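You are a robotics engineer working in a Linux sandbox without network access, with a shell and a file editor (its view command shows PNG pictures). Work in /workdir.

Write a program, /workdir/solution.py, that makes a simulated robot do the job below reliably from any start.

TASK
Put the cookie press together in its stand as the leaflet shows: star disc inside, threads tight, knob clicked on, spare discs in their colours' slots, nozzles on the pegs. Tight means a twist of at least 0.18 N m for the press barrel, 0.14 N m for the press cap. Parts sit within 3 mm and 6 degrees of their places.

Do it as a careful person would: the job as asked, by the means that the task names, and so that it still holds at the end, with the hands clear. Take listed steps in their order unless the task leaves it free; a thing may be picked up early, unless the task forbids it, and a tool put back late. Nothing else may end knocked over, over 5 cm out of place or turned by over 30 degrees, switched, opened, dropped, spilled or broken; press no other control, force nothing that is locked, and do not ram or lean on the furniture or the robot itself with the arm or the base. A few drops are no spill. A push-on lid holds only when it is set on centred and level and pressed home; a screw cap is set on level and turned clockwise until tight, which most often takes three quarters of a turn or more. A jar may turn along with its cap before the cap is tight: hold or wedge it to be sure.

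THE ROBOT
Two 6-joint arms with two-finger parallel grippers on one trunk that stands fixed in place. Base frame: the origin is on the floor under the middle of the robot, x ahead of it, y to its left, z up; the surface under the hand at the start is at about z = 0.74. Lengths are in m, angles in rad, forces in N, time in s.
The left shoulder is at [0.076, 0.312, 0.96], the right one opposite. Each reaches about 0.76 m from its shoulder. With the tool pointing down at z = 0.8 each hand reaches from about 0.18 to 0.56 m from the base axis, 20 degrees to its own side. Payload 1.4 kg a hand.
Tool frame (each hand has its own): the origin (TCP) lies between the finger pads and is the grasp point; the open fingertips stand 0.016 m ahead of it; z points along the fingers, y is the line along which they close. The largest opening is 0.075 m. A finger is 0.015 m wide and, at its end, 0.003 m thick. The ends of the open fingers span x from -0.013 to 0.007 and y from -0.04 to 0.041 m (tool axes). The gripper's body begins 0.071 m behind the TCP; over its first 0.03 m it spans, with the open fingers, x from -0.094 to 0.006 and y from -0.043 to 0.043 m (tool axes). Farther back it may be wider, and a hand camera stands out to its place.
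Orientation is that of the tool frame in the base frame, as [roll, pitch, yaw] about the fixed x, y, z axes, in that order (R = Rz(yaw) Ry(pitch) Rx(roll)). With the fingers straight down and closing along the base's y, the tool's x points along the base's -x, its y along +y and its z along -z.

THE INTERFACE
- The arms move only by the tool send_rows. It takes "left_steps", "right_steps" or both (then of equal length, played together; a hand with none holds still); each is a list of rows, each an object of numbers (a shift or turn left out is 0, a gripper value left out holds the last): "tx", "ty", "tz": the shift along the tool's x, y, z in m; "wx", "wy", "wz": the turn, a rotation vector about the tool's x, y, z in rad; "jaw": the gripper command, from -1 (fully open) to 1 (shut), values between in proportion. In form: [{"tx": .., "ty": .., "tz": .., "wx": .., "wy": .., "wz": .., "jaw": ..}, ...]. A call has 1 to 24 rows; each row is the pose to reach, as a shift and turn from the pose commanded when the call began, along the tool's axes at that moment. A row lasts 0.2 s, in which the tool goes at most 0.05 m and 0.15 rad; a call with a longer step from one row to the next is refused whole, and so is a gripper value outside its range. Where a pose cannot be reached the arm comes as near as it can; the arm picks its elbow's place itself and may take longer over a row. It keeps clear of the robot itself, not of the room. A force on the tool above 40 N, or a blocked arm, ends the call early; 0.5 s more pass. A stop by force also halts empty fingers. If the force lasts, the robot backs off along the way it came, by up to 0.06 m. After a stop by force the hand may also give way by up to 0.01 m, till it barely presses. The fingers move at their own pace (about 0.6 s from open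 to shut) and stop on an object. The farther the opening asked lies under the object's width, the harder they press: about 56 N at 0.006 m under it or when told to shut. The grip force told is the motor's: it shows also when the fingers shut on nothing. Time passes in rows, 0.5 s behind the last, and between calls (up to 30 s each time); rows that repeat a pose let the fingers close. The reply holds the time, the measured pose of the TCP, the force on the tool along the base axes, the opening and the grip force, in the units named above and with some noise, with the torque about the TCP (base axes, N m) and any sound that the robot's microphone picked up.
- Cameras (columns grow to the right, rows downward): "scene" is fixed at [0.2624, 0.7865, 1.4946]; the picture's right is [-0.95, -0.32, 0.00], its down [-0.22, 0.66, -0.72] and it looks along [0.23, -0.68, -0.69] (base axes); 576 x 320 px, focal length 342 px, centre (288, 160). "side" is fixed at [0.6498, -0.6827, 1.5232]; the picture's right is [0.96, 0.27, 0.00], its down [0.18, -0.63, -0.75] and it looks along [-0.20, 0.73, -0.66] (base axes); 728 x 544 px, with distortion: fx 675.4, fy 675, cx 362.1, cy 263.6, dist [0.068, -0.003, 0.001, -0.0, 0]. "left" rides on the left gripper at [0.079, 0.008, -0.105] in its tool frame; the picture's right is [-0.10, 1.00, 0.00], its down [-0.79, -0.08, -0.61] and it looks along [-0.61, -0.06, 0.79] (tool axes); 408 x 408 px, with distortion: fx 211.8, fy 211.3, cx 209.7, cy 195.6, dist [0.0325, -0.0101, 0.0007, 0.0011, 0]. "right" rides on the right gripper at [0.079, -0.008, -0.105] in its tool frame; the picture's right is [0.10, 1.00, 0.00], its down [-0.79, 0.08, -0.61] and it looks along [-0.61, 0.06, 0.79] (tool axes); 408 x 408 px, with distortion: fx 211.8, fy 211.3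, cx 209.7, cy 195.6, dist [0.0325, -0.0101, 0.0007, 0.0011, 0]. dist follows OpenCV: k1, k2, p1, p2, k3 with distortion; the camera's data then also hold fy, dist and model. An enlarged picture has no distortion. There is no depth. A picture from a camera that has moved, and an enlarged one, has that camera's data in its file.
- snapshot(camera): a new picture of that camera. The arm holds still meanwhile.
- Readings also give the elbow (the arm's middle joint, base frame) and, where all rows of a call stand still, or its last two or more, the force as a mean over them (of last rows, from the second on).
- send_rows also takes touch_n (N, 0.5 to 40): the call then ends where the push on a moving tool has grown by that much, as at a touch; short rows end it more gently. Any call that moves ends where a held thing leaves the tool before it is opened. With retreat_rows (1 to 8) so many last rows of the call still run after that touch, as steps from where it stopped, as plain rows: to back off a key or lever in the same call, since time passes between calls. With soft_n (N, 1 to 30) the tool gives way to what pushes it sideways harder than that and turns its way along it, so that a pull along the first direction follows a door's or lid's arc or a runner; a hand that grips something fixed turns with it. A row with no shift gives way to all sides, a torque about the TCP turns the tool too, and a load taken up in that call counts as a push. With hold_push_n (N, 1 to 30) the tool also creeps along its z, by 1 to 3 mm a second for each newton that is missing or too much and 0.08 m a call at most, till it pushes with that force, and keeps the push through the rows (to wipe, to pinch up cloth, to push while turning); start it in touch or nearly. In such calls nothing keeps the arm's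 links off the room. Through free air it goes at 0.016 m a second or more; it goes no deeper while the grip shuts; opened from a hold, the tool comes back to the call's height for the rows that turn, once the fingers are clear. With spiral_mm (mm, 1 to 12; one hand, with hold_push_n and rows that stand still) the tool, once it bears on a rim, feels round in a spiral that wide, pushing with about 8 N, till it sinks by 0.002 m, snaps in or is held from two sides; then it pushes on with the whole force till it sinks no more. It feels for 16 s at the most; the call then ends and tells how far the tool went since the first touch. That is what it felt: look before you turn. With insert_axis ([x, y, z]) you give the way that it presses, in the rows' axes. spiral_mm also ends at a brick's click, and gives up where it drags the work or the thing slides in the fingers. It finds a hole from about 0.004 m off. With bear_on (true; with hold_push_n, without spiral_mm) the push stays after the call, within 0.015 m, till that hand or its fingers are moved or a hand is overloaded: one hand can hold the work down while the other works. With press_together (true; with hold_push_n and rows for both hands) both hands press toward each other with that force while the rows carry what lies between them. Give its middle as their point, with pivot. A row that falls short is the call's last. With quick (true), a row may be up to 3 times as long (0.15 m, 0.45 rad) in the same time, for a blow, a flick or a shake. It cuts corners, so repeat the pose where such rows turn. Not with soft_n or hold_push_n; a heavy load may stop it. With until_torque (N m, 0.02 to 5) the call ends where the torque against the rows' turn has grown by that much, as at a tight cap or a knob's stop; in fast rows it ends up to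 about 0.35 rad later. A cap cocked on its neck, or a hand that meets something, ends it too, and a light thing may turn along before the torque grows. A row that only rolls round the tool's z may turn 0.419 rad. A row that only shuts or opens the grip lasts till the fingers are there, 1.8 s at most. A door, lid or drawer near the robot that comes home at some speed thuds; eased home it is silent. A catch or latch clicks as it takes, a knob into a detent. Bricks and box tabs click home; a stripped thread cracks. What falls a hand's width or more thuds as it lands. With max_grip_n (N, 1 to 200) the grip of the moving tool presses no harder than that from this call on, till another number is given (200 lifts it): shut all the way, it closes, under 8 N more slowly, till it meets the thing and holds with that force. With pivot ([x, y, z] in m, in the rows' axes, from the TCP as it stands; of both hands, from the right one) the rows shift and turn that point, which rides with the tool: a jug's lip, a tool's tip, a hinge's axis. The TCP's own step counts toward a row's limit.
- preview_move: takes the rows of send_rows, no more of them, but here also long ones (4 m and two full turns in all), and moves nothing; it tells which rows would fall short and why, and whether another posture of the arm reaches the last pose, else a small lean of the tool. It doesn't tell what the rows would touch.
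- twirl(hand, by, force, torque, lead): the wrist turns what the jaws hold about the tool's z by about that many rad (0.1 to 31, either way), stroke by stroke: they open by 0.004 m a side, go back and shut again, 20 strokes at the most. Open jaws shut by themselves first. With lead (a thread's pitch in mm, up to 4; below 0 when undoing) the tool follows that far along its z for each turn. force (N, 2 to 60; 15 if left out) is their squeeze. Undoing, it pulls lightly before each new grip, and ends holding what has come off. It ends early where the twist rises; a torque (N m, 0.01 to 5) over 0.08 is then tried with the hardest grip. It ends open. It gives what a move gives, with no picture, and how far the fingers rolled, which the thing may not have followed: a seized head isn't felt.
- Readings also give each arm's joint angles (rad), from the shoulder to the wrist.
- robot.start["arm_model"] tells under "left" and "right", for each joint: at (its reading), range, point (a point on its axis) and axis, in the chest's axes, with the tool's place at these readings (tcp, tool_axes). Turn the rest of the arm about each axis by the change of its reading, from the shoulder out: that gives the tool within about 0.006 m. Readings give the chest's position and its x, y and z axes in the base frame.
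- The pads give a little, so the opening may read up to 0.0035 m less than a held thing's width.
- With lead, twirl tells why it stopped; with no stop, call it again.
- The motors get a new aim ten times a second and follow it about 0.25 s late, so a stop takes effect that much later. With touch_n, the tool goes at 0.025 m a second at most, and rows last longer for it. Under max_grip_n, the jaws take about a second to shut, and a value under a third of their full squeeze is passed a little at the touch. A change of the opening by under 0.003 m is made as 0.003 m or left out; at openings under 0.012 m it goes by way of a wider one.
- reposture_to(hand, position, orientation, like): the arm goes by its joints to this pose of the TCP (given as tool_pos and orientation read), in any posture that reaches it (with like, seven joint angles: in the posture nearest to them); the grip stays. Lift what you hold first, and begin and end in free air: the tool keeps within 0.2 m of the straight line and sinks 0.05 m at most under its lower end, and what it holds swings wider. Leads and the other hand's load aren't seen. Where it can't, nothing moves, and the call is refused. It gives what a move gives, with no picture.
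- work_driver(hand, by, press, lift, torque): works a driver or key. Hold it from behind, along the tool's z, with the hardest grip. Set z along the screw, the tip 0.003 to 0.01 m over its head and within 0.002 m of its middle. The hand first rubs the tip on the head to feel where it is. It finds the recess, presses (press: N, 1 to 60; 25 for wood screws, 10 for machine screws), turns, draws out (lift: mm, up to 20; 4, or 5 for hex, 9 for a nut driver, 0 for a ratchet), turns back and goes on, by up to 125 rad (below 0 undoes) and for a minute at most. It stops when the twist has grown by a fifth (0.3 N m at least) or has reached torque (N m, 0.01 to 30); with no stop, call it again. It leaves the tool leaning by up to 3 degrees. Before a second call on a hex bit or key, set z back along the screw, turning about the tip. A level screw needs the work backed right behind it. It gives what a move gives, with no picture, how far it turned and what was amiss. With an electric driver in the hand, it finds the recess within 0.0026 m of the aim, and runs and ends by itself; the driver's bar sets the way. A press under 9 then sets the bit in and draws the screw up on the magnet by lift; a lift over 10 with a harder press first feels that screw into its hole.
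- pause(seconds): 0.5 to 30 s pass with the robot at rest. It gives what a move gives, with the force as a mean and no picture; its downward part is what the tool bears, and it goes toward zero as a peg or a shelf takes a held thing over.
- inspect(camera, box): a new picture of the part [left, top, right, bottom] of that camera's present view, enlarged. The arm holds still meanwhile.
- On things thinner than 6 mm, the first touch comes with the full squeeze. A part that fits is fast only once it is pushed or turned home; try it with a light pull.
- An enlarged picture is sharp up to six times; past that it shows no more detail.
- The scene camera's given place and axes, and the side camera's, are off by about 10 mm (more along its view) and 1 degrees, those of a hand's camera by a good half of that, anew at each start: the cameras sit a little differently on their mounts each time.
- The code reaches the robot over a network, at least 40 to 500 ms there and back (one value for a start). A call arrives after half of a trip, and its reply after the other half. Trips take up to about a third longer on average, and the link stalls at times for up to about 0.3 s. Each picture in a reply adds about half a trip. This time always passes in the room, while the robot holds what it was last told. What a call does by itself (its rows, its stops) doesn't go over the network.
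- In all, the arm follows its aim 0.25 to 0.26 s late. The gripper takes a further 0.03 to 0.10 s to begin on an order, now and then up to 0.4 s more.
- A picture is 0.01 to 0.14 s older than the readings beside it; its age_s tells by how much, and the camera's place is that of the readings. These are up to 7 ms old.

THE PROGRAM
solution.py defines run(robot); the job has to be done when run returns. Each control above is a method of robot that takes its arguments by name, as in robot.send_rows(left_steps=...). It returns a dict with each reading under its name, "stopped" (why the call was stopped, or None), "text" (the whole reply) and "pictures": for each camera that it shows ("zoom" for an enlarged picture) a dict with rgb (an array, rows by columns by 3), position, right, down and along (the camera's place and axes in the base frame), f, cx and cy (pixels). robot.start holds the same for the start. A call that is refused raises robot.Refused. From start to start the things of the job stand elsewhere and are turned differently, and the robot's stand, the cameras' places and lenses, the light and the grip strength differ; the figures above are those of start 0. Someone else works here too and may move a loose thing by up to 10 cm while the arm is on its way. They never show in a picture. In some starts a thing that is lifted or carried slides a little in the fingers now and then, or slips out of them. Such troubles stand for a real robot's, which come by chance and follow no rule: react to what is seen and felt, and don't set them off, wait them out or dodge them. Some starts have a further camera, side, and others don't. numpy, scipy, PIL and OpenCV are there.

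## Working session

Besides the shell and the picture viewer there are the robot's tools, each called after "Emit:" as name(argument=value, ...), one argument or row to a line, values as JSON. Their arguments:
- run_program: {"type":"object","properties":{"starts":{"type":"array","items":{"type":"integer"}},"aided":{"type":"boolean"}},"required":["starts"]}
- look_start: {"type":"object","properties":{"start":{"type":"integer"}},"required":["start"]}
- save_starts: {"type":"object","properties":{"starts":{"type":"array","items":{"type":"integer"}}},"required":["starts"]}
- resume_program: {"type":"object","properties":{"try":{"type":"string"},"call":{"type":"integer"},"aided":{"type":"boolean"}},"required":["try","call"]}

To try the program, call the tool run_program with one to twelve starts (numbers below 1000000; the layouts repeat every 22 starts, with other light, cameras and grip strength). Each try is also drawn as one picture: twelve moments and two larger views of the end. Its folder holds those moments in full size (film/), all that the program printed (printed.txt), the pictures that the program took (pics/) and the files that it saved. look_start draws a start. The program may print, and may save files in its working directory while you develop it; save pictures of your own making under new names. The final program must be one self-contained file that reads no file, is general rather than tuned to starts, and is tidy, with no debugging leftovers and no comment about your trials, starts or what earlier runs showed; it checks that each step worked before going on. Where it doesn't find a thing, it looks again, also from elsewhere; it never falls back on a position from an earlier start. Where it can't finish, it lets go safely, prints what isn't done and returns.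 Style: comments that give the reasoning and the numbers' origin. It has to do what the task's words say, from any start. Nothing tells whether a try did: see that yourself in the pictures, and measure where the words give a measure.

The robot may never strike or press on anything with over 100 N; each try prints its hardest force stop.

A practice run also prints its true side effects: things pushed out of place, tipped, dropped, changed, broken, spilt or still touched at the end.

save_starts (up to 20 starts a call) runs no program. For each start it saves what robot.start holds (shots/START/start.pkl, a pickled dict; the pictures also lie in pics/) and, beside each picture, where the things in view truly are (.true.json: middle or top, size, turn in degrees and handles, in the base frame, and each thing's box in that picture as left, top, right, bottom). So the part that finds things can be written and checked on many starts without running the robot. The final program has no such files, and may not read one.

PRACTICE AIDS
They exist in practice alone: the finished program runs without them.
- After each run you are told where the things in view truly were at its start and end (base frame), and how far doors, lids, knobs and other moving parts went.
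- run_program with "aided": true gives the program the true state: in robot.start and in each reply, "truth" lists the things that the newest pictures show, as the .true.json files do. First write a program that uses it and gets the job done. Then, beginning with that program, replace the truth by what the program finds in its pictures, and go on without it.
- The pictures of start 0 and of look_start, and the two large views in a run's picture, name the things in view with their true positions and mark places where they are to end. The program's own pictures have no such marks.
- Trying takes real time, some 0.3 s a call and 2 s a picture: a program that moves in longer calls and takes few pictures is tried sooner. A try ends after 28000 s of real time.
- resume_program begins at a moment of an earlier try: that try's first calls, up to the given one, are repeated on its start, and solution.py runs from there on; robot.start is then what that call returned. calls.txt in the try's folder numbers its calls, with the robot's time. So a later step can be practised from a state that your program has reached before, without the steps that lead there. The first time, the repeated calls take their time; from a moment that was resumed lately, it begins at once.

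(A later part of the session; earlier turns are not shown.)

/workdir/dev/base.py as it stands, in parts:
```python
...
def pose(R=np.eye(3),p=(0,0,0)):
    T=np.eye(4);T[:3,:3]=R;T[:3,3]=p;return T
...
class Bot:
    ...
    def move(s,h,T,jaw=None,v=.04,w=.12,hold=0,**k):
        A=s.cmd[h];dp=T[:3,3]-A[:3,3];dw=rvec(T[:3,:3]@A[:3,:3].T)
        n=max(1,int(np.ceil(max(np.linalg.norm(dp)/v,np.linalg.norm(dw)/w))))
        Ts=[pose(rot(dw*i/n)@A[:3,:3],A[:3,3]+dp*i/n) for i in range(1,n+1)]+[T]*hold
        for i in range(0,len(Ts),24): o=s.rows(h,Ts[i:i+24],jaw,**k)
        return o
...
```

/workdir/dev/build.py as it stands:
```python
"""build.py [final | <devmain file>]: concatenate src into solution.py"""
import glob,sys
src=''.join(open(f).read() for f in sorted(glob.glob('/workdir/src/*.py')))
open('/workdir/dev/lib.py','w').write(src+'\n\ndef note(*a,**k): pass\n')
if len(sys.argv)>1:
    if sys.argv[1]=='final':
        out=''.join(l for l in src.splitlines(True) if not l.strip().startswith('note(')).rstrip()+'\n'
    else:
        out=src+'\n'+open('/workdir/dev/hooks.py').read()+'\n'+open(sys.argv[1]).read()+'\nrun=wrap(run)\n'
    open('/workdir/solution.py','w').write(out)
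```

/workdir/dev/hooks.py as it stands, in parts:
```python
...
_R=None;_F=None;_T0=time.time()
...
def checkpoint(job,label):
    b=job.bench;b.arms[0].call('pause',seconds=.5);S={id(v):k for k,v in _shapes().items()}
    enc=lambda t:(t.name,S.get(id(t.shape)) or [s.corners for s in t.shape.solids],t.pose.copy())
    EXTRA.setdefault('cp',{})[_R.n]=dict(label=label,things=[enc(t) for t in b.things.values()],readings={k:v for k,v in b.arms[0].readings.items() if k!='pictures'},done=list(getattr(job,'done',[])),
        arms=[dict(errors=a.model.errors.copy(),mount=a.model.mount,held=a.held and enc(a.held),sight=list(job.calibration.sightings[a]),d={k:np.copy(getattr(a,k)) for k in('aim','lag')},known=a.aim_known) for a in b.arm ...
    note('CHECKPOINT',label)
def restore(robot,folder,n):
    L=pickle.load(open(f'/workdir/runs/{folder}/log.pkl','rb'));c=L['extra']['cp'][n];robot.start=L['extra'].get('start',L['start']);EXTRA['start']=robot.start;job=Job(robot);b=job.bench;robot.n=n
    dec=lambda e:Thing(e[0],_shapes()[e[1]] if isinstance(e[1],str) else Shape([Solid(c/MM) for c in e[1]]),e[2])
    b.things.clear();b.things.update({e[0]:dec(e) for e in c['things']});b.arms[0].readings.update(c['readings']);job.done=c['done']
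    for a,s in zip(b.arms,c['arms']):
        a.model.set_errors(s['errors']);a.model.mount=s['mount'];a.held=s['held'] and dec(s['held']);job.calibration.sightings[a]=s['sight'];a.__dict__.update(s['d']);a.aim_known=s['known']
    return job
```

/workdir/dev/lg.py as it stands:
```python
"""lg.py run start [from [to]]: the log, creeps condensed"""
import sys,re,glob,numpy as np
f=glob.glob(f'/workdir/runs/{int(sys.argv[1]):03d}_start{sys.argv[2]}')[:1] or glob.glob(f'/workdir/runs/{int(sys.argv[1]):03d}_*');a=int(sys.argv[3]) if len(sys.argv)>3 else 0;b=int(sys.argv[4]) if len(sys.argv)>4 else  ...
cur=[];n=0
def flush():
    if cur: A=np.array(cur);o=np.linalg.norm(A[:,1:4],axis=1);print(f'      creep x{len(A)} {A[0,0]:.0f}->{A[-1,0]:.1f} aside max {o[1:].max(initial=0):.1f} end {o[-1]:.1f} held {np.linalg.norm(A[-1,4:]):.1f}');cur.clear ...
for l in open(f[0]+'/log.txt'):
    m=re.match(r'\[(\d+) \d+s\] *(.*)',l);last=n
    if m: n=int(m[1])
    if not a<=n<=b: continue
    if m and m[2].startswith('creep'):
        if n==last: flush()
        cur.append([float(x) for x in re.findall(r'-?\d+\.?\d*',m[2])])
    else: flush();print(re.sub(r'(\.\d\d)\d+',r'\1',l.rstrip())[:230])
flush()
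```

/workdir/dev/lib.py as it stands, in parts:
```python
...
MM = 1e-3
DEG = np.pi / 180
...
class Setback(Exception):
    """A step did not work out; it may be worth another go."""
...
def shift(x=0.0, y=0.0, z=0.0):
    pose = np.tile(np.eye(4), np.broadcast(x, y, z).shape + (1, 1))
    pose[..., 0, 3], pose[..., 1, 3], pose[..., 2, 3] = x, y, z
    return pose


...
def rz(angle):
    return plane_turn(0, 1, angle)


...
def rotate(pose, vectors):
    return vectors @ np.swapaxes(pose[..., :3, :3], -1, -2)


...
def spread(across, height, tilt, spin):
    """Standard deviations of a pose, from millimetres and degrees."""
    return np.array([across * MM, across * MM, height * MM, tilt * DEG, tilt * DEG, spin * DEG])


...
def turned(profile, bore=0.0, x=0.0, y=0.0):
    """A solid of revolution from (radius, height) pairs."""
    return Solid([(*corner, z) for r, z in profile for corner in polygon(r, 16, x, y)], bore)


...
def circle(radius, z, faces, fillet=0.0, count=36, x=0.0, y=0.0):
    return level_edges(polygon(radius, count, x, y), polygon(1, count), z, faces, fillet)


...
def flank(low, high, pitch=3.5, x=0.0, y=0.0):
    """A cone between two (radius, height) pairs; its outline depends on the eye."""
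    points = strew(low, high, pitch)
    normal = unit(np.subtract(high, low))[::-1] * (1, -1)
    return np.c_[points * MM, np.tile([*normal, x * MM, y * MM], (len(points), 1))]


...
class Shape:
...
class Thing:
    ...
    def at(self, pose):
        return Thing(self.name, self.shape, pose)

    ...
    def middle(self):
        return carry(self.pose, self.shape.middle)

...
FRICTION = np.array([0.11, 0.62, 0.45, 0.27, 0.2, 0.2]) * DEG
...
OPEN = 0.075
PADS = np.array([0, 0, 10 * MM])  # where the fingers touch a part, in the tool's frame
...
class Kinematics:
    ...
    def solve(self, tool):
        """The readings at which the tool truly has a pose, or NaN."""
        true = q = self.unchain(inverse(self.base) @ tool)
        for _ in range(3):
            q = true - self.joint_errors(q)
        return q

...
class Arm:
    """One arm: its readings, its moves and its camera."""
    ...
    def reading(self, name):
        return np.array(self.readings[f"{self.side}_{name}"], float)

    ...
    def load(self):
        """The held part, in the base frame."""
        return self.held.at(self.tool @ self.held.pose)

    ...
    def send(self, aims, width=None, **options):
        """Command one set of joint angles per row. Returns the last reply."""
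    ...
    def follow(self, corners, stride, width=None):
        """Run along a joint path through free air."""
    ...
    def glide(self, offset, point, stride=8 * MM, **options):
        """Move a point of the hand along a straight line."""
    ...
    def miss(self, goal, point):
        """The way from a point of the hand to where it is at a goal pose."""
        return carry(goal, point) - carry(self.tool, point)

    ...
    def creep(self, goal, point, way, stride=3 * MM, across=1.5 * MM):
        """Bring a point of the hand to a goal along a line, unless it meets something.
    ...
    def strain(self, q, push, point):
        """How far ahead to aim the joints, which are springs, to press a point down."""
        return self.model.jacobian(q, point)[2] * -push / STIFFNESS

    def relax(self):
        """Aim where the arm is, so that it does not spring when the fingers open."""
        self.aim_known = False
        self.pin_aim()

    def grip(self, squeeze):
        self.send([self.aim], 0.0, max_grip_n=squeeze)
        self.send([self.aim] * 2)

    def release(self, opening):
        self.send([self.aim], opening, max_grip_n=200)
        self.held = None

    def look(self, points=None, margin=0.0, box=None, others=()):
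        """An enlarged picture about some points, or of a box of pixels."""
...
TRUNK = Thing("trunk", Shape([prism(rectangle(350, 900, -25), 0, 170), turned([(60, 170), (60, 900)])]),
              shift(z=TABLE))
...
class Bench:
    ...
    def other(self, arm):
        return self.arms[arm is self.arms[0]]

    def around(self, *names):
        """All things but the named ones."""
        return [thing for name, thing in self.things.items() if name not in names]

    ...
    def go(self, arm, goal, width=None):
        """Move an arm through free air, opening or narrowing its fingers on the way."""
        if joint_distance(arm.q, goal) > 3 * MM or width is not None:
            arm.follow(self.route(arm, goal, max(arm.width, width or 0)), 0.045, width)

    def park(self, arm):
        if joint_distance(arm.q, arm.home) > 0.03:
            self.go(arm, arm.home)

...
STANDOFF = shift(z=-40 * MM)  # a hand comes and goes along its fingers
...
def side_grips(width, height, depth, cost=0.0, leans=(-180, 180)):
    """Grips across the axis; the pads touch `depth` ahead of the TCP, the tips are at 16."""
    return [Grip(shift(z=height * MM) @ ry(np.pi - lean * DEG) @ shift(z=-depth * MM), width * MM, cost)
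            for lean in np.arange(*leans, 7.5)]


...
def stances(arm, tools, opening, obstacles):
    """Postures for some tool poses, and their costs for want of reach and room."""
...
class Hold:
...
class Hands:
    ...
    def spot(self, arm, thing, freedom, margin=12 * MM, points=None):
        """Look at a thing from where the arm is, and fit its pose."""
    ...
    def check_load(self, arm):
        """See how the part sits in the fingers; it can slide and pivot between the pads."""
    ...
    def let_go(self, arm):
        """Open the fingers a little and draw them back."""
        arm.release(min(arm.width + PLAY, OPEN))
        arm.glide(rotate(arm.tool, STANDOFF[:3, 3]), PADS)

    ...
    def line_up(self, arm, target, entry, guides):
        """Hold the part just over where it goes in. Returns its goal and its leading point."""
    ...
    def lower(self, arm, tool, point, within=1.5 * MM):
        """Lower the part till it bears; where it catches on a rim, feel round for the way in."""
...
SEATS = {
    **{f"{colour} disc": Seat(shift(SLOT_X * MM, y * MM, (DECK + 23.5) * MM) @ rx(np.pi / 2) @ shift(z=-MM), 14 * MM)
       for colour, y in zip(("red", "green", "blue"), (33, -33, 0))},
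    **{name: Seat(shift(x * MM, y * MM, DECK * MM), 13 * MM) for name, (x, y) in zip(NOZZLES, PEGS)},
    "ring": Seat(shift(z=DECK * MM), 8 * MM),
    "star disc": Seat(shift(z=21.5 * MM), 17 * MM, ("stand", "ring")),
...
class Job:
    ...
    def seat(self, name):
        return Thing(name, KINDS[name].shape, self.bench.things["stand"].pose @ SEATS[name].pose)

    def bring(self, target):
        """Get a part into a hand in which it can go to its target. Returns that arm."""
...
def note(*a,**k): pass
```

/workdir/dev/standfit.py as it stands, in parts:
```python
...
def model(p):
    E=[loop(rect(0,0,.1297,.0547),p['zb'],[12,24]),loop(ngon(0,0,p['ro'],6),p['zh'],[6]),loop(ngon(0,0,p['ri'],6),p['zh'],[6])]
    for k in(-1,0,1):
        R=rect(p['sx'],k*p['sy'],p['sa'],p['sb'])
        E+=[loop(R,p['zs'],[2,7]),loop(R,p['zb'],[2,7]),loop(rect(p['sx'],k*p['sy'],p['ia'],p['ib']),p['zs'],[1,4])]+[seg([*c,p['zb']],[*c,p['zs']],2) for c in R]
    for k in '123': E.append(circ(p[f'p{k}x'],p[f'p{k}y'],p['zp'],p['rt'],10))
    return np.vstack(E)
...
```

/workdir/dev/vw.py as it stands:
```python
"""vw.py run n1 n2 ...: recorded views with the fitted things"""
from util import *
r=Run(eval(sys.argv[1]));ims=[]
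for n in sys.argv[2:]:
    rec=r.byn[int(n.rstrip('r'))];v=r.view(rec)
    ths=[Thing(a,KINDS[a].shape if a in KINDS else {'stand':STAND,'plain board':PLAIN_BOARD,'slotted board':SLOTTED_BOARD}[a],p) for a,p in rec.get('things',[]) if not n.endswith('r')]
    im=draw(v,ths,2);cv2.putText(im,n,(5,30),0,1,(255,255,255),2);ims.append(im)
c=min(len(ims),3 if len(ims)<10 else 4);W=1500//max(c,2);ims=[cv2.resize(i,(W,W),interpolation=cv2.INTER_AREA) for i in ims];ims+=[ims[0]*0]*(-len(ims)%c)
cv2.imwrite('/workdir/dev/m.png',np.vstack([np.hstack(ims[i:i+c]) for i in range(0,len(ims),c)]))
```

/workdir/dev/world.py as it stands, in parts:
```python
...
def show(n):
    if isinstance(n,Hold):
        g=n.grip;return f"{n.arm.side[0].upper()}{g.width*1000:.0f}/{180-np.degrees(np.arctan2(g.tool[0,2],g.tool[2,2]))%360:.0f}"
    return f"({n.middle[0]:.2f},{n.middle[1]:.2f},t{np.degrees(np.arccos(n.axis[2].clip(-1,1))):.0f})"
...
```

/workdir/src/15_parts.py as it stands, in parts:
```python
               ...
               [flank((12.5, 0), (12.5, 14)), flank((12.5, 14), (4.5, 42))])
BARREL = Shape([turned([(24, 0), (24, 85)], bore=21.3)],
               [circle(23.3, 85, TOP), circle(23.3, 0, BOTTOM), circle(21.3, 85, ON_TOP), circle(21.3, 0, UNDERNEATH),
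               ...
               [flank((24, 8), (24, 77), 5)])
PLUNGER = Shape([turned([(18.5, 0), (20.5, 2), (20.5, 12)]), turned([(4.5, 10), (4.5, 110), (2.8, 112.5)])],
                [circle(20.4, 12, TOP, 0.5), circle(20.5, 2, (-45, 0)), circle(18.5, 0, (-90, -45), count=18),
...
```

View /workdir/dev/m.png

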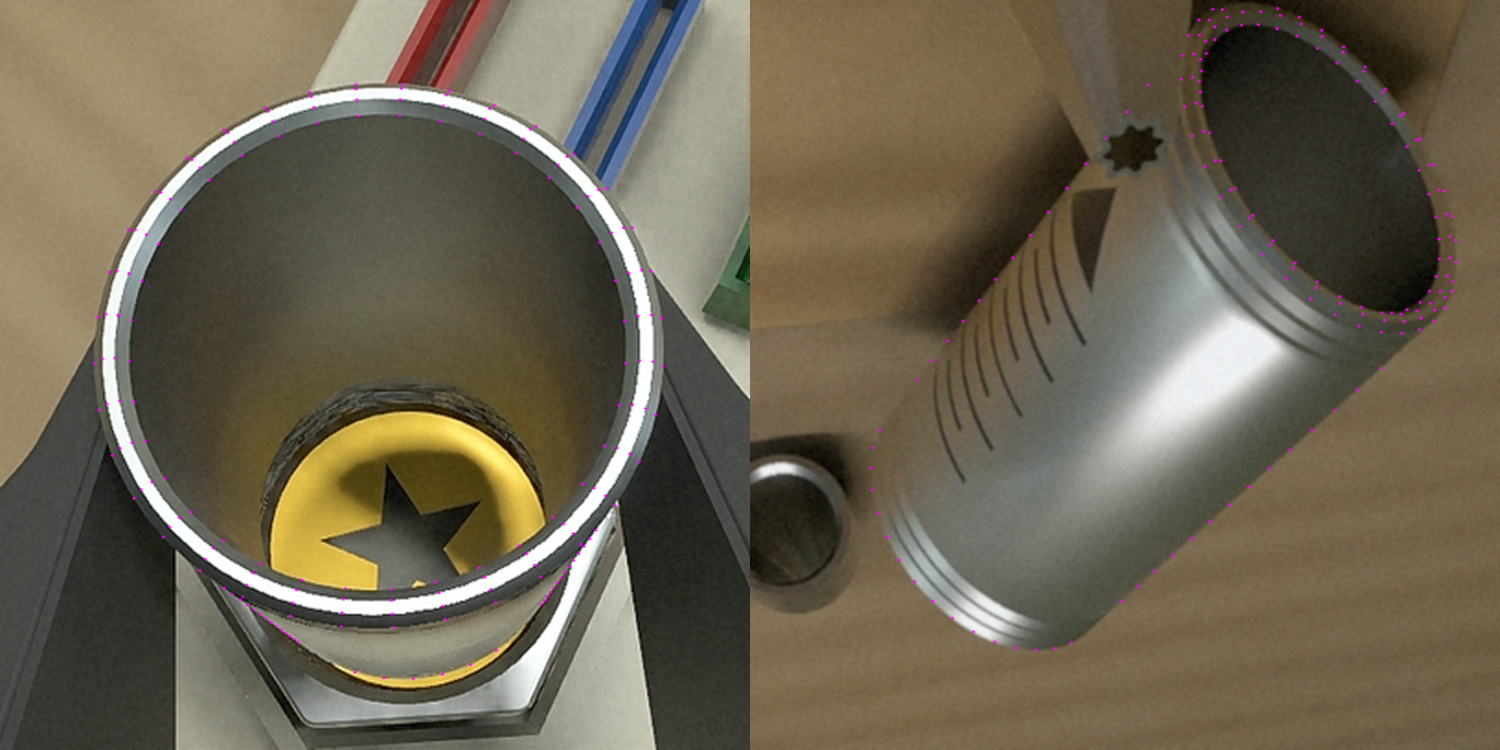

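```bash
cd /workdir; python3 - <<'E'
p='src/15_parts.py';s=open(p).read()
a=s.index("BARREL = ");b=s.index("PLUNGER = ")
s=s[:a]+'''BARREL = Shape([turned([(24, 0), (24, 85)], bore=21)],
               [circle(r, end - up * chamfer, (up * a, up * b)) for end, up in ((0, -1), (85, 1))
                for r, chamfer, a, b in ((24, 1, 0, 45), (23, 0, 45, 90), (22, 0, 90, 90), (21, 1, 135, 135))],
               [flank((24, 3), (24, 82), 4)])
'''+s[b:]
open(p,'w').write(s)
E
cat > dev/m4.py <<'E'
def tr(*words):
    return ' | '.join(f"{w} {t['centre']} y{t['yaw']} t{t['tilt']}" for w in words for t in _R.truth if w in t['name'])
def sweep(job,thing,width,height,depth,arms,most=100,leans=(-90,90)):
    b=job.bench;best=None;angles=np.arange(0,-720,-10)
    for a in arms:
        for g in side_grips(width,height,depth,0,leans):
            q,c=stances(a,thing.pose@rz(angles[:36]*DEG)@g.tool,OPEN,[*b.around(),TRUNK]);q=np.vstack([q,q]);c=np.r_[c,c]
            for i in range(36):
                for n in range(3,most//10+1):
                    if np.abs(np.diff(q[i:i+n+1],axis=0)).max()>.6: break
                    sc=c[i:i+n+1].max()+6/n+np.abs(np.diff(q[i:i+n+1,:3],axis=0)).sum()/n*2
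                    if np.isfinite(sc) and (best is None or sc<best[0]): best=(sc,Hold(a,g),angles[i],n*10)
    note('sweep',best[0],show(best[1]),best[2:]);return best[1:]
def run(robot):
    job=restore(robot,'022_start2',231);b=job.bench;h=job.hands;a=b.arms[0]
    h.let_go(a);t=b.things['barrel']=job.seat('barrel');t.pose=shift(z=.006)@t.pose
    h.spot(a,t,spread(3,2,2,1));note(tr('barrel','ring','stand'))
    hold,a0,span=sweep(job,t,48,72,6,[a]);a=hold.arm
    b.go(a,a.model.solve(t.pose@rz(a0*DEG)@hold.grip.tool@STANDOFF),.07)
    for k in range(9):
        f=h.spot(a,t,spread(3,2,2,.1));t=t.at(shift(*f.thing.middle-t.middle)@t.pose)
        path=lambda x:a.model.solve(t.pose@rz((a0-x)*DEG)@hold.grip.tool)
        tool=t.pose@rz(a0*DEG)@hold.grip.tool;a.creep(tool,PADS,tool[:3,2],8*MM);a.grip(25)
        note('grip',a.width,a.reading('gripper_force'),a.reading('torque')*10)
        for x in range(0,span,20):
            Q=path(np.linspace(x,min(x+20,span),4));lead=(np.diff(Q,axis=0)/(.1*DEG)).clip(-1,1)*FRICTION
            a.send(Q[1:]+lead+a.strain(Q[-1],2,PADS));a.look(box=(0,0,400,400))
            note(x+20,'tq',a.reading('torque')*10,'F',a.reading('wrist_force'),'lag',(a.aim-a.q)/DEG,tr('barrel','ring','stand'))
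        a.release(.07);a.follow(np.vstack([a.q,path(np.linspace(span,0,6)[1:])]),.04)
        if [u for u in _R.truth if 'stand' in u['name']][0]['yaw']<8: break
E
python3 dev/build.py dev/m4.py; tail -3 runs/022_start2/calls.txt | cut -c1-200
```

```text
229 292.8 s inspect
230 293.8 s reposture_to
231 294.9 s pause
```

Emit:
resume_program(
  try="022_start2",
  call=231,
  aided=true,
)

```text
start 2: the program ran to its end; ended at 461 s after 157 calls; force stops 0; side effects: press nut is still touched; picture: runs/023_start2/film.png
truly, at the start (base frame, m): cookie press stand middle [0.438, 0.05, 0.756], turned 15.0 degrees; six-sided press ring middle [0.473, 0.301, 0.76], turned 95.0 degrees; star disc middle [0.451, -0.26, 0.761], turned 102.0 degrees; heart disc middle [0.501, -0.264, 0.773], turned 82.0 degrees; flower disc middle [0.58, -0.275, 0.773], turned 82.0 degrees; bar disc middle [0.541, -0.269, 0.773], turned 82.0 degrees; press plunger middle [0.624, -0.146, 0.806], turned 73.0 degrees; icing nozzle middle [0.48, 0.369, 0.771], turned -22.0 degrees; icing nozzle middle [0.58, 0.34, 0.771], turned 65.0 degrees; icing nozzle middle [0.525, 0.404, 0.771], turned 83.0 degrees; press barrel middle [0.622, 0.409, 0.774], turned 163.0 degrees; press cap middle [0.583, 0.272, 0.758], turned -86.0 degrees; press knob middle [0.614, -0.302, 0.763], turned 90.0 degrees; plain drying board middle [0.537, 0.352, 0.745], turned -97.0 degrees; striped tea towel middle [0.57, -0.43, 0.763], its own corners [[0.57, -0.462, 0.741], [0.68, -0.37, 0.749], [0.567, -0.375, 0.779], [0.414, -0.519, 0.741]], 21% lying open; slotted drying board middle [0.528, -0.212, 0.752], turned -98.0 degrees
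truly, at the end (base frame, m): cookie press stand middle [0.438, 0.05, 0.756], turned 15.0 degrees; six-sided press ring middle [0.423, 0.079, 0.794], turned 0.0 degrees; star disc middle [0.425, 0.074, 0.797], turned 9.0 degrees; heart disc middle [0.501, -0.264, 0.774], turned 82.0 degrees; flower disc middle [0.58, -0.275, 0.774], turned 82.0 degrees; bar disc middle [0.527, 0.04, 0.781], turned 14.0 degrees; press plunger middle [0.624, -0.146, 0.806], turned 73.0 degrees; icing nozzle middle [0.48, 0.369, 0.771], turned -22.0 degrees; icing nozzle middle [0.58, 0.34, 0.771], turned 66.0 degrees; icing nozzle middle [0.525, 0.404, 0.771], turned 83.0 degrees; press barrel middle [0.413, 0.112, 0.779], turned -127.0 degrees; press cap middle [0.583, 0.272, 0.758], turned -86.0 degrees; press knob middle [0.614, -0.302, 0.763], turned 90.0 degrees; slotted drying board middle [0.528, -0.212, 0.752], turned -98.0 degrees; cookie press leaflet middle [0.779, 0.064, 0.873], turned -92.0 degrees; plain drying board middle [0.537, 0.352, 0.745], turned -97.0 degrees
```

```bash
cd /workdir; ls runs | tail -2; grep -v creep runs/023*/log.txt | cut -c1-250
```

```text
022_start2
023_start2
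[234 298s] spot barrel 0.9486 197 [-2. 1.3 -1. -0. 0.1 0. ]
[234 298s] barrel [0.438, 0.051, 0.811] y162.0 t0 | ring [0.438, 0.051, 0.768] y75.0 t0 | stand [0.438, 0.05, 0.756] y15.0 t0
[234 298s] sweep 0.6734 L48/15 (np.int64(0), 100)
[237 305s] spot barrel 0.8912 190 [ 1.5 1.6 -0.3 0.1 -0.1 0. ]
[246 315s] grip 0.0466 24.0 [0.8 0.2 0.3]
[248 316s] 20 tq [0.3 0.1 1.3] F [-1. 0.9 1.1] lag [-0. -0.2 0.7 0. -0.1 -0.6] barrel [0.438, 0.051, 0.812] y143.0 t1 | ring [0.437, 0.05, 0.768] y73.0 t1 | stand [0.438, 0.05, 0.756] y15.0 t0
[250 318s] 40 tq [0.6 0.1 0.9] F [ 2.8 -2.9 1. ] lag [-0.1 -0.2 0.6 0.2 -0.2 -0.5] barrel [0.438, 0.051, 0.811] y122.0 t1 | ring [0.438, 0.05, 0.768] y73.0 t0 | stand [0.438, 0.05, 0.756] y15.0 t0
[252 319s] 60 tq [ 0. -0.6 0.8] F [-3.1 1.2 -0.7] lag [-0.2 0.8 -0.5 1. -0.1 -0.4] barrel [0.438, 0.05, 0.811] y102.0 t1 | ring [0.438, 0.05, 0.768] y71.0 t1 | stand [0.438, 0.05, 0.756] y15.0 t0
[254 320s] 80 tq [ 0.3 -1. 0.7] F [-2.4 0.9 2.2] lag [-0.2 1.1 -0.6 1.1 -0.2 -0.6] barrel [0.438, 0.05, 0.811] y82.0 t1 | ring [0.438, 0.05, 0.768] y71.0 t1 | stand [0.438, 0.05, 0.756] y15.0 t0
[256 322s] 100 tq [-0.1 -0.8 0.7] F [-2.9 -0.2 1.5] lag [-0.2 1.4 -1.1 1.5 -0.1 -0.6] barrel [0.438, 0.05, 0.811] y62.0 t1 | ring [0.438, 0.05, 0.768] y71.0 t1 | stand [0.438, 0.05, 0.756] y15.0 t0
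[259 327s] spot barrel 0.9238 172 [-1.6 -2.4 -0.7 0.1 -0.1 -0. ]
[263 332s] grip 0.0472 24.4 [-0.2 0.2 0. ]
[265 333s] 20 tq [1.1 0.9 0.6] F [ 3.3 -3.1 2.1] lag [ 0.1 -0. 1.1 -0.1 -0.2 -0.4] barrel [0.438, 0.05, 0.811] y43.0 t0 | ring [0.438, 0.05, 0.768] y71.0 t0 | stand [0.438, 0.05, 0.756] y15.0 t0
[267 335s] 40 tq [0.7 0. 1. ] F [ 1.8 -2.2 0.1] lag [ 0.1 0.3 0.4 0.5 -0.2 -0.5] barrel [0.437, 0.05, 0.811] y23.0 t1 | ring [0.438, 0.05, 0.768] y71.0 t1 | stand [0.438, 0.05, 0.756] y15.0 t0
[269 336s] 60 tq [ 0. -0.1 1.3] F [-2.4 2.1 0.6] lag [-0.1 1.1 -0.4 1. -0.3 -0.5] barrel [0.438, 0.05, 0.81] y3.0 t0 | ring [0.438, 0.05, 0.768] y71.0 t0 | stand [0.438, 0.05, 0.756] y15.0 t0
[271 337s] 80 tq [ 0.5 -0.6 1.3] F [-3. 1.8 0.4] lag [-0. 1.1 -0. 0.7 -0.1 -0.4] barrel [0.438, 0.05, 0.81] y-17.0 t0 | ring [0.438, 0.05, 0.768] y71.0 t0 | stand [0.438, 0.05, 0.756] y15.0 t0
[273 339s] 100 tq [ 0.7 -0.7 0.8] F [-3.9 2.2 -0.1] lag [-0. 1.4 -0.6 1. -0.1 -0.4] barrel [0.438, 0.05, 0.81] y-38.0 t0 | ring [0.438, 0.05, 0.768] y71.0 t0 | stand [0.438, 0.05, 0.756] y15.0 t0
[276 344s] spot barrel 0.9272 171 [-0.2 0.2 -1. 0.1 0. -0. ]
[278 347s] grip 0.0469 25.0 [-0.2 -0.2 0.1]
[280 348s] 20 tq [0.6 1. 1. ] F [ 3.6 -2.9 2.1] lag [ 0.1 0. 0.7 0.3 -0.3 -0.3] barrel [0.438, 0.05, 0.81] y-57.0 t0 | ring [0.438, 0.05, 0.768] y71.0 t0 | stand [0.438, 0.05, 0.756] y15.0 t0
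[282 350s] 40 tq [ 0.3 -0.1 0.4] F [ 1.1 -0.1 -0.6] lag [ 0. 0. 0.6 0.4 -0.4 -0.6] barrel [0.438, 0.05, 0.81] y-77.0 t0 | ring [0.438, 0.05, 0.768] y71.0 t0 | stand [0.438, 0.05, 0.756] y15.0 t0
[284 351s] 60 tq [ 0.1 -0.5 1. ] F [-3.2 1.8 -0.4] lag [ 0. 0.9 -0.3 0.9 -0.2 -0.3] barrel [0.438, 0.05, 0.809] y-98.0 t0 | ring [0.438, 0.05, 0.768] y71.0 t0 | stand [0.438, 0.05, 0.756] y15.0 t0
[286 353s] 80 tq [ 0.9 -0.5 0.9] F [-0.4 -0.8 1.8] lag [-0.1 1.1 -0.2 0.9 -0.2 -0.4] barrel [0.438, 0.05, 0.809] y-118.0 t0 | ring [0.438, 0.05, 0.768] y71.0 t0 | stand [0.438, 0.05, 0.756] y15.0 t0
[288 354s] 100 tq [-0.7 -1. 0.8] F [-4. 2.1 0.2] lag [-0.1 1.2 -0.5 1. -0.2 -0.5] barrel [0.438, 0.05, 0.809] y-138.0 t0 | ring [0.438, 0.05, 0.768] y71.0 t0 | stand [0.438, 0.05, 0.756] y15.0 t0
[291 359s] spot barrel 0.9247 171 [ 0.2 0.2 -0.8 0.1 0. 0. ]
[294 363s] grip 0.047 24.9 [ 0.4 -0.1 0.1]
[296 364s] 20 tq [0.7 0.4 0.4] F [ 0.5 -1.1 2.2] lag [-0.1 0.1 0.7 0.1 -0.5 -0.7] barrel [0.438, 0.05, 0.809] y-157.0 t0 | ring [0.438, 0.05, 0.768] y71.0 t0 | stand [0.438, 0.05, 0.756] y15.0 t0
[298 366s] 40 tq [1.1 0.9 0.5] F [ 3.8 -3.2 2.9] lag [-0. 0.2 0.4 0.4 -0.5 -0.6] barrel [0.438, 0.05, 0.809] y-177.0 t0 | ring [0.438, 0.05, 0.768] y71.0 t0 | stand [0.438, 0.05, 0.756] y15.0 t0
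[300 367s] 60 tq [0.3 0. 0.6] F [-1.7 0.3 -0.6] lag [-0.1 1. -0.4 0.9 -0.5 -0.5] barrel [0.438, 0.05, 0.809] y163.0 t0 | ring [0.438, 0.05, 0.768] y71.0 t0 | stand [0.438, 0.05, 0.756] y15.0 t0
[302 369s] 80 tq [ 0.1 -0.5 0.9] F [-0.2 0.1 2.6] lag [-0. 1.3 -0.5 1. -0.4 -0.5] barrel [0.438, 0.05, 0.808] y143.0 t0 | ring [0.438, 0.05, 0.768] y71.0 t0 | stand [0.438, 0.05, 0.756] y15.0 t0
[304 370s] 100 tq [ 0. -0.9 0.8] F [-3.4 1.7 1.6] lag [-0.1 1.3 -0.6 1.1 -0.3 -0.5] barrel [0.438, 0.05, 0.808] y123.0 t0 | ring [0.438, 0.05, 0.768] y71.0 t0 | stand [0.438, 0.05, 0.756] y15.0 t0
[307 375s] spot barrel 0.8925 171 [ 0.3 0.4 -0.8 0.1 0. 0. ]
[310 379s] grip 0.0472 24.1 [-0.9 -0.4 -0.2]
[312 381s] 20 tq [-0.7 0. 0.9] F [ 2.4 -1.3 2.2] lag [ 0.1 -0. 0.9 0.2 -0.2 -0.4] barrel [0.438, 0.05, 0.808] y103.0 t1 | ring [0.438, 0.05, 0.768] y71.0 t1 | stand [0.438, 0.05, 0.756] y15.0 t0
[314 382s] 40 tq [0.2 0.6 1. ] F [ 1.4 -1.9 2.6] lag [ 0.1 0.2 0.4 0.8 -0. -0.5] barrel [0.437, 0.05, 0.808] y83.0 t0 | ring [0.438, 0.05, 0.768] y71.0 t0 | stand [0.438, 0.05, 0.756] y15.0 t0
[316 384s] 60 tq [-0.2 0.6 0.6] F [-3.4 2. 1.3] lag [-0. 1. -0.3 1.1 0. -0.5] barrel [0.438, 0.05, 0.808] y63.0 t0 | ring [0.438, 0.05, 0.768] y71.0 t0 | stand [0.438, 0.05, 0.756] y15.0 t0
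[318 385s] 80 tq [-0.7 0.2 0.9] F [-3.9 1.9 1.2] lag [ 0. 1.3 -0.4 1.1 0.3 -0.4] barrel [0.438, 0.05, 0.808] y43.0 t0 | ring [0.438, 0.05, 0.768] y71.0 t0 | stand [0.438, 0.05, 0.756] y15.0 t0
[320 386s] 100 tq [0.3 0.8 1. ] F [-1.5 0. 2.1] lag [-0. 1.5 -0.8 1.2 0.3 -0.5] barrel [0.438, 0.05, 0.807] y23.0 t0 | ring [0.438, 0.05, 0.768] y71.0 t0 | stand [0.438, 0.05, 0.756] y15.0 t0
[323 392s] spot barrel 0.9193 170 [-0.1 0.1 -0.8 0.1 0. 0. ]
[326 396s] grip 0.0469 25.2 [ 0. -0.2 -0.5]
[328 397s] 20 tq [ 0.5 -0.2 0.2] F [ 1.1 -0.9 0.7] lag [ 0. -0.2 0.9 -0.3 -0.2 -0.4] barrel [0.438, 0.051, 0.808] y3.0 t1 | ring [0.438, 0.05, 0.768] y71.0 t1 | stand [0.438, 0.05, 0.756] y15.0 t0
[330 398s] 40 tq [1.5 0. 0.8] F [ 3.2 -2.1 2.3] lag [-0. 0.3 0. 0.6 -0.4 -0.6] barrel [0.438, 0.051, 0.807] y-17.0 t1 | ring [0.438, 0.05, 0.768] y71.0 t1 | stand [0.438, 0.05, 0.756] y15.0 t0
[332 400s] 60 tq [0.6 0.3 0.4] F [ 2.3 -1.2 1.3] lag [-0.1 0.8 -0.2 0.6 -0.5 -0.5] barrel [0.438, 0.051, 0.807] y-37.0 t1 | ring [0.438, 0.05, 0.768] y71.0 t1 | stand [0.438, 0.05, 0.756] y15.0 t0
[334 401s] 80 tq [ 0. -0.9 0.9] F [-3.2 1.2 0.5] lag [-0.1 1.1 -0.3 0.8 -0.6 -0.4] barrel [0.438, 0.05, 0.807] y-57.0 t1 | ring [0.438, 0.05, 0.768] y71.0 t1 | stand [0.438, 0.05, 0.756] y15.0 t0
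[336 402s] 100 tq [ 0.5 -0.9 0.7] F [ 2.3 -2.3 2.9] lag [-0.1 1.3 -0.7 1.2 -0.6 -0.7] barrel [0.438, 0.05, 0.807] y-77.0 t1 | ring [0.438, 0.05, 0.768] y71.0 t1 | stand [0.438, 0.05, 0.756] y15.0 t0
[339 408s] spot barrel 0.9196 169 [-0.3 -0. -0.7 0.1 0. 0. ]
[341 411s] grip 0.0473 24.4 [0.4 0.1 0.2]
[343 412s] 20 tq [1.3 0.5 0.7] F [-0.8 0. 2.9] lag [ 0. 0.5 0.3 0.4 -0.2 -0.3] barrel [0.438, 0.051, 0.807] y-96.0 t1 | ring [0.438, 0.05, 0.768] y71.0 t1 | stand [0.438, 0.05, 0.756] y15.0 t0
[345 414s] 40 tq [0.8 0.2 0.7] F [ 0.9 -0.7 2. ] lag [-0. 0.4 0.5 0.4 -0.4 -0.8] barrel [0.438, 0.051, 0.806] y-116.0 t1 | ring [0.438, 0.05, 0.768] y71.0 t1 | stand [0.438, 0.05, 0.756] y15.0 t0
[347 415s] 60 tq [ 0.9 -0.3 0.9] F [-0.3 -0.5 1. ] lag [ 0.1 1.3 -0.5 1. -0.2 -0.3] barrel [0.438, 0.05, 0.806] y-136.0 t1 | ring [0.438, 0.05, 0.768] y71.0 t1 | stand [0.438, 0.05, 0.756] y15.0 t0
[349 416s] 80 tq [ 0.4 -0.8 0.3] F [-2.1 0.6 1.9] lag [-0.1 1.4 -0.5 1. -0.4 -0.5] barrel [0.438, 0.05, 0.806] y-156.0 t0 | ring [0.438, 0.05, 0.768] y71.0 t0 | stand [0.438, 0.05, 0.756] y15.0 t0
[351 418s] 100 tq [ 0.2 -0.4 0.9] F [-5.6 1.8 1.1] lag [-0.1 1.6 -0.8 1.2 -0.3 -0.5] barrel [0.438, 0.05, 0.806] y-176.0 t0 | ring [0.438, 0.05, 0.768] y71.0 t0 | stand [0.438, 0.05, 0.756] y15.0 t0
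[354 423s] spot barrel 0.9242 168 [-0.3 -0.1 -1. 0.1 0.1 -0. ]
[357 427s] grip 0.0465 24.8 [-0.6 -0.1 -0.2]
[359 428s] 20 tq [0.9 0.8 0.5] F [ 5.2 -3.3 1.9] lag [ 0.1 0.2 0.5 0.7 -0.3 -0.6] barrel [0.437, 0.05, 0.806] y164.0 t0 | ring [0.438, 0.05, 0.768] y71.0 t0 | stand [0.438, 0.05, 0.756] y15.0 t0
[361 430s] 40 tq [0.6 0.6 6.7] F [ 2.8 -1.9 2.3] lag [ 0. 0.1 0.7 0.7 -1.4 -4.3] barrel [0.438, 0.05, 0.806] y153.0 t1 | ring [0.438, 0.05, 0.768] y71.0 t1 | stand [0.438, 0.05, 0.756] y15.0 t0
[363 432s] 60 tq [-0.4 0.2 1. ] F [-0.9 -0.1 1.6] lag [ 0.1 1.1 -0.2 2.7 0.4 -1. ] barrel [0.436, 0.052, 0.807] y154.0 t3 | ring [0.437, 0.05, 0.77] y72.0 t3 | stand [0.438, 0.05, 0.756] y15.0 t0
[364 434s]    << send_rows stopped in row 3 (left hand): the held thing left the tool; the commanded pose is now the measured one
[365 434s] 80 tq [0.2 0.1 0.5] F [ 1. -0.6 0.9] lag [-0. 0.2 -0.3 0.2 -0.1 0.1] barrel [0.433, 0.062, 0.812] y159.0 t16 | ring [0.437, 0.053, 0.776] y74.0 t16 | stand [0.438, 0.05, 0.756] y15.0 t0
[367 435s] 100 tq [-0.1 0. 0.7] F [-3.7 1.1 -0.5] lag [-0.1 1. -1.3 0.9 -0.4 0. ] barrel [0.429, 0.082, 0.812] y165.0 t41 | ring [0.436, 0.058, 0.784] y68.0 t41 | stand [0.438, 0.05, 0.756] y15.0 t0
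[371 441s] spot barrel 0.183 166 [ 2.8 -1.8 -1.4 -3.1 -1.2 0. ]
[376 449s] grip 0.0 0.0 [-0.6 -0.2 0. ]
[378 450s] 20 tq [0. 0.2 0.6] F [ 1.8 -2.1 0.1] lag [-0.1 -0.5 0.1 -0.1 -0.4 -0.2] barrel [0.423, 0.114, 0.779] y-151.0 t114 | ring [0.431, 0.081, 0.794] y-25.0 t114 | stand [0.438, 0.05, 0.756] y15.0 t0
[380 452s] 40 tq [0.2 0.1 0.8] F [ 1.8 -2.5 -0.5] lag [-0.1 -0.8 0.3 -0.3 0. -0.3] barrel [0.423, 0.114, 0.779] y-151.0 t114 | ring [0.431, 0.081, 0.794] y-25.0 t114 | stand [0.438, 0.05, 0.756] y15.0 t0
[382 453s] 60 tq [ 0. -0.2 0.7] F [-3.7 2. -0.7] lag [-0.1 0.2 -0.5 0.1 -0.1 -0.1] barrel [0.423, 0.114, 0.779] y-151.0 t114 | ring [0.431, 0.081, 0.794] y-25.0 t114 | stand [0.438, 0.05, 0.756] y15.0 t0
[384 454s] 80 tq [ 0.1 -0.2 0.6] F [-4.3 1.2 -0.1] lag [-0.1 1. -0.9 0.5 -0.4 -0.4] barrel [0.423, 0.114, 0.779] y-151.0 t114 | ring [0.431, 0.081, 0.794] y-25.0 t114 | stand [0.438, 0.05, 0.756] y15.0 t0
[386 456s] 100 tq [ 0.1 -0.3 0.7] F [-2.8 2. 1.4] lag [-0. 0.9 -0.8 0.5 -0.2 -0.1] barrel [0.423, 0.114, 0.779] y-151.0 t114 | ring [0.431, 0.081, 0.794] y-25.0 t114 | stand [0.438, 0.05, 0.756] y15.0 t0
[388 461s] real 474 in calls 201
```

```bash
cd /workdir
python3 - <<'E'
p='dev/m4.py';s=open(p).read()
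s=s[:s.index('def run(')]+'''def screw(job,name,width,height,depth,leans,arms,strip=False):
    b=job.bench;h=job.hands;t=b.things[name]
    hold,a0,span=sweep(job,t,width,height,depth,arms,120,leans);a=hold.arm;b.park(b.other(a))
    b.go(a,a.model.solve(t.pose@rz(a0*DEG)@hold.grip.tool@STANDOFF),.075)
    for k in range(900//span+1):
        f=h.spot(a,t,spread(3,2,2,.1));t=t.at(shift(*f.thing.middle-t.middle)@t.pose)
        if f.score<.4: raise Setback('lost')
        path=lambda x:a.model.solve(t.pose@rz((a0-x)*DEG)@hold.grip.tool)
        tool=t.pose@rz(a0*DEG)@hold.grip.tool;a.creep(tool,PADS,tool[:3,2],8*MM);a.grip(30);tq=[];ms=[];tight=False
        for x in range(0,span-4,8):
            Q=path(np.linspace(x,x+8,3));lead=(np.diff(Q,axis=0)/(.1*DEG)).clip(-1,1)*FRICTION
            a.send(Q[1:]+lead+a.strain(Q[-1],2,PADS));tq.append(a.reading('torque')[2]);ms.append(np.linalg.norm(a.miss(a.model.tool(Q[-1]),PADS)))
            if tq[-1]>.38: tight=True;break
        a.look(box=(0,0,400,400));note('tq',np.array(tq)*10,'off',np.array(ms)/MM);note(tr(name,'ring','stand'))
        if tight:
            a.relax();checkpoint(job,'tight '+name);b.things[name]=t;a.release(.075);a.glide(rotate(a.tool,STANDOFF[:3,3]),PADS);return
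        a.release(.075);a.follow(np.vstack([a.q,path(np.linspace(span,0,6)[1:])]),.04)
    raise Setback('not tight')
def put(job,name,within):
    b=job.bench;h=job.hands;seat=SEATS[name];target=job.seat(name);checkpoint(job,name)
    arm=job.bring(target);tool,point=h.line_up(arm,target,seat.entry,seat.guides);h.lower(arm,tool,point,within);h.check_load(arm);note(tr(name,'barrel','stand'));arm.relax()
    if name=='knob': checkpoint(job,'press');return
    b.things[name]=target.at(shift(z=arm.load.middle[2]-target.middle[2])@target.pose);h.let_go(arm)
def run(robot):
    job=restore(robot,'022_start2',231);b=job.bench;h=job.hands;a=b.arms[0]
    h.let_go(a);t=b.things['barrel']=job.seat('barrel');t.pose=shift(z=.006)@t.pose
    screw(job,'barrel',48,72,6,(-52.5,-45),[a])
    put(job,'plunger',.004);put(job,'cap',.012)
    screw(job,'cap',58,9,9,(-90,90),b.arms);put(job,'knob',.02)
'''
open(p,'w').write(s)
E
python3 dev/build.py dev/m4.py
```

```text
(no output)
```

Emit:
resume_program(
  try="022_start2",
  call=231,
  aided=true,
)

```text
start 2: the program ran to its end; ended at 298 s after 2 calls; force stops 0; side effects: none; picture: runs/024_start2/film.png
truly, at the start (base frame, m): cookie press stand middle [0.438, 0.05, 0.756], turned 15.0 degrees; six-sided press ring middle [0.473, 0.301, 0.76], turned 95.0 degrees; star disc middle [0.451, -0.26, 0.761], turned 102.0 degrees; heart disc middle [0.501, -0.264, 0.773], turned 82.0 degrees; flower disc middle [0.58, -0.275, 0.773], turned 82.0 degrees; bar disc middle [0.541, -0.269, 0.773], turned 82.0 degrees; press plunger middle [0.624, -0.146, 0.806], turned 73.0 degrees; icing nozzle middle [0.48, 0.369, 0.771], turned -22.0 degrees; icing nozzle middle [0.58, 0.34, 0.771], turned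 65.0 degrees; icing nozzle middle [0.525, 0.404, 0.771], turned 83.0 degrees; press barrel middle [0.622, 0.409, 0.774], turned 163.0 degrees; press cap middle [0.583, 0.272, 0.758], turned -86.0 degrees; press knob middle [0.614, -0.302, 0.763], turned 90.0 degrees; plain drying board middle [0.537, 0.352, 0.745], turned -97.0 degrees; striped tea towel middle [0.57, -0.43, 0.763], its own corners [[0.57, -0.462, 0.741], [0.68, -0.37, 0.749], [0.567, -0.375, 0.779], [0.414, -0.519, 0.741]], 21% lying open; slotted drying board middle [0.528, -0.212, 0.752], turned -98.0 degrees
truly, at the end (base frame, m): cookie press stand middle [0.438, 0.05, 0.756], turned 15.0 degrees; six-sided press ring middle [0.438, 0.051, 0.768], turned 75.0 degrees; star disc middle [0.439, 0.051, 0.762], turned 56.0 degrees; heart disc middle [0.501, -0.264, 0.774], turned 82.0 degrees; flower disc middle [0.58, -0.275, 0.774], turned 82.0 degrees; bar disc middle [0.527, 0.04, 0.781], turned 14.0 degrees; press plunger middle [0.624, -0.146, 0.806], turned 73.0 degrees; icing nozzle middle [0.48, 0.369, 0.771], turned -22.0 degrees; icing nozzle middle [0.58, 0.34, 0.771], turned 66.0 degrees; icing nozzle middle [0.525, 0.404, 0.771], turned 83.0 degrees; press barrel middle [0.438, 0.051, 0.811], turned 162.0 degrees; press cap middle [0.583, 0.272, 0.758], turned -86.0 degrees; press knob middle [0.614, -0.302, 0.763], turned 90.0 degrees; slotted drying board middle [0.528, -0.212, 0.752], turned -98.0 degrees; cookie press leaflet middle [0.779, 0.064, 0.873], turned -92.0 degrees; plain drying board middle [0.537, 0.352, 0.745], turned -97.0 degrees
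t call last):
  File "solution.py", line 1557, in g
    try: f(_R)
         ~^^^^
  File "solution.py", line 1620, in run
    screw(job,'barrel',48,72,6,(-52.5,-45),[a])
    ~~~~~^^^^^^^^^^^^^^^^^^^^^^^^^^^^^^^^^^^^^^
  File "solution.py", line 1596, in screw
    hold,a0,span=sweep(job,t,width,height,depth,arms,120,leans);a=hold.arm;b.park(b.other(a))
                 ~~~~~^^^^^^^^^^^^^^^^^^^^^^^^^^^^^^^^^^^^^^^^^
  File "solution.py", line 1593, in sweep
    note('sweep',best[0],show(best[1]),best[2:]);return best[1:]
                 ~~~~^^^
TypeError: 'NoneType' object is not subscriptable
```

```bash
cd /workdir; python3 dev/lg.py 24 2
```

```text
[233 298s] Traceback (most recent call last):
  File "solution.py", line 1557, in g
    try: f(_R)
         ~^^^^
  File "solution.py", line 1620, in run
    screw(job,'barrel',48,72,6,(-52.5,-45),[a])
    ~~~~~^^^^^^^^^^^^^^^^^^^^^^^^^^^^^^^^^^^^^^
  File "solution.py", line 1596, in screw
    hold,a0,span=sweep(job,t,width,height,depth,arms,120,leans);a=hold.arm;b.park(b.other(a))
                 ~~~~~^^^^^^^^^^^^^^^^^^^^^^^^^^^^^^^^^^^^^^^^^
  File "solution.py", line 1593, in sweep
    note('sweep',best[0],show(best[1]),best[2:]);return best[1:]
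                 ~~~~^^^
TypeError: 'NoneType' object is not subscriptable

[233 298s] real 4 in calls 2
```

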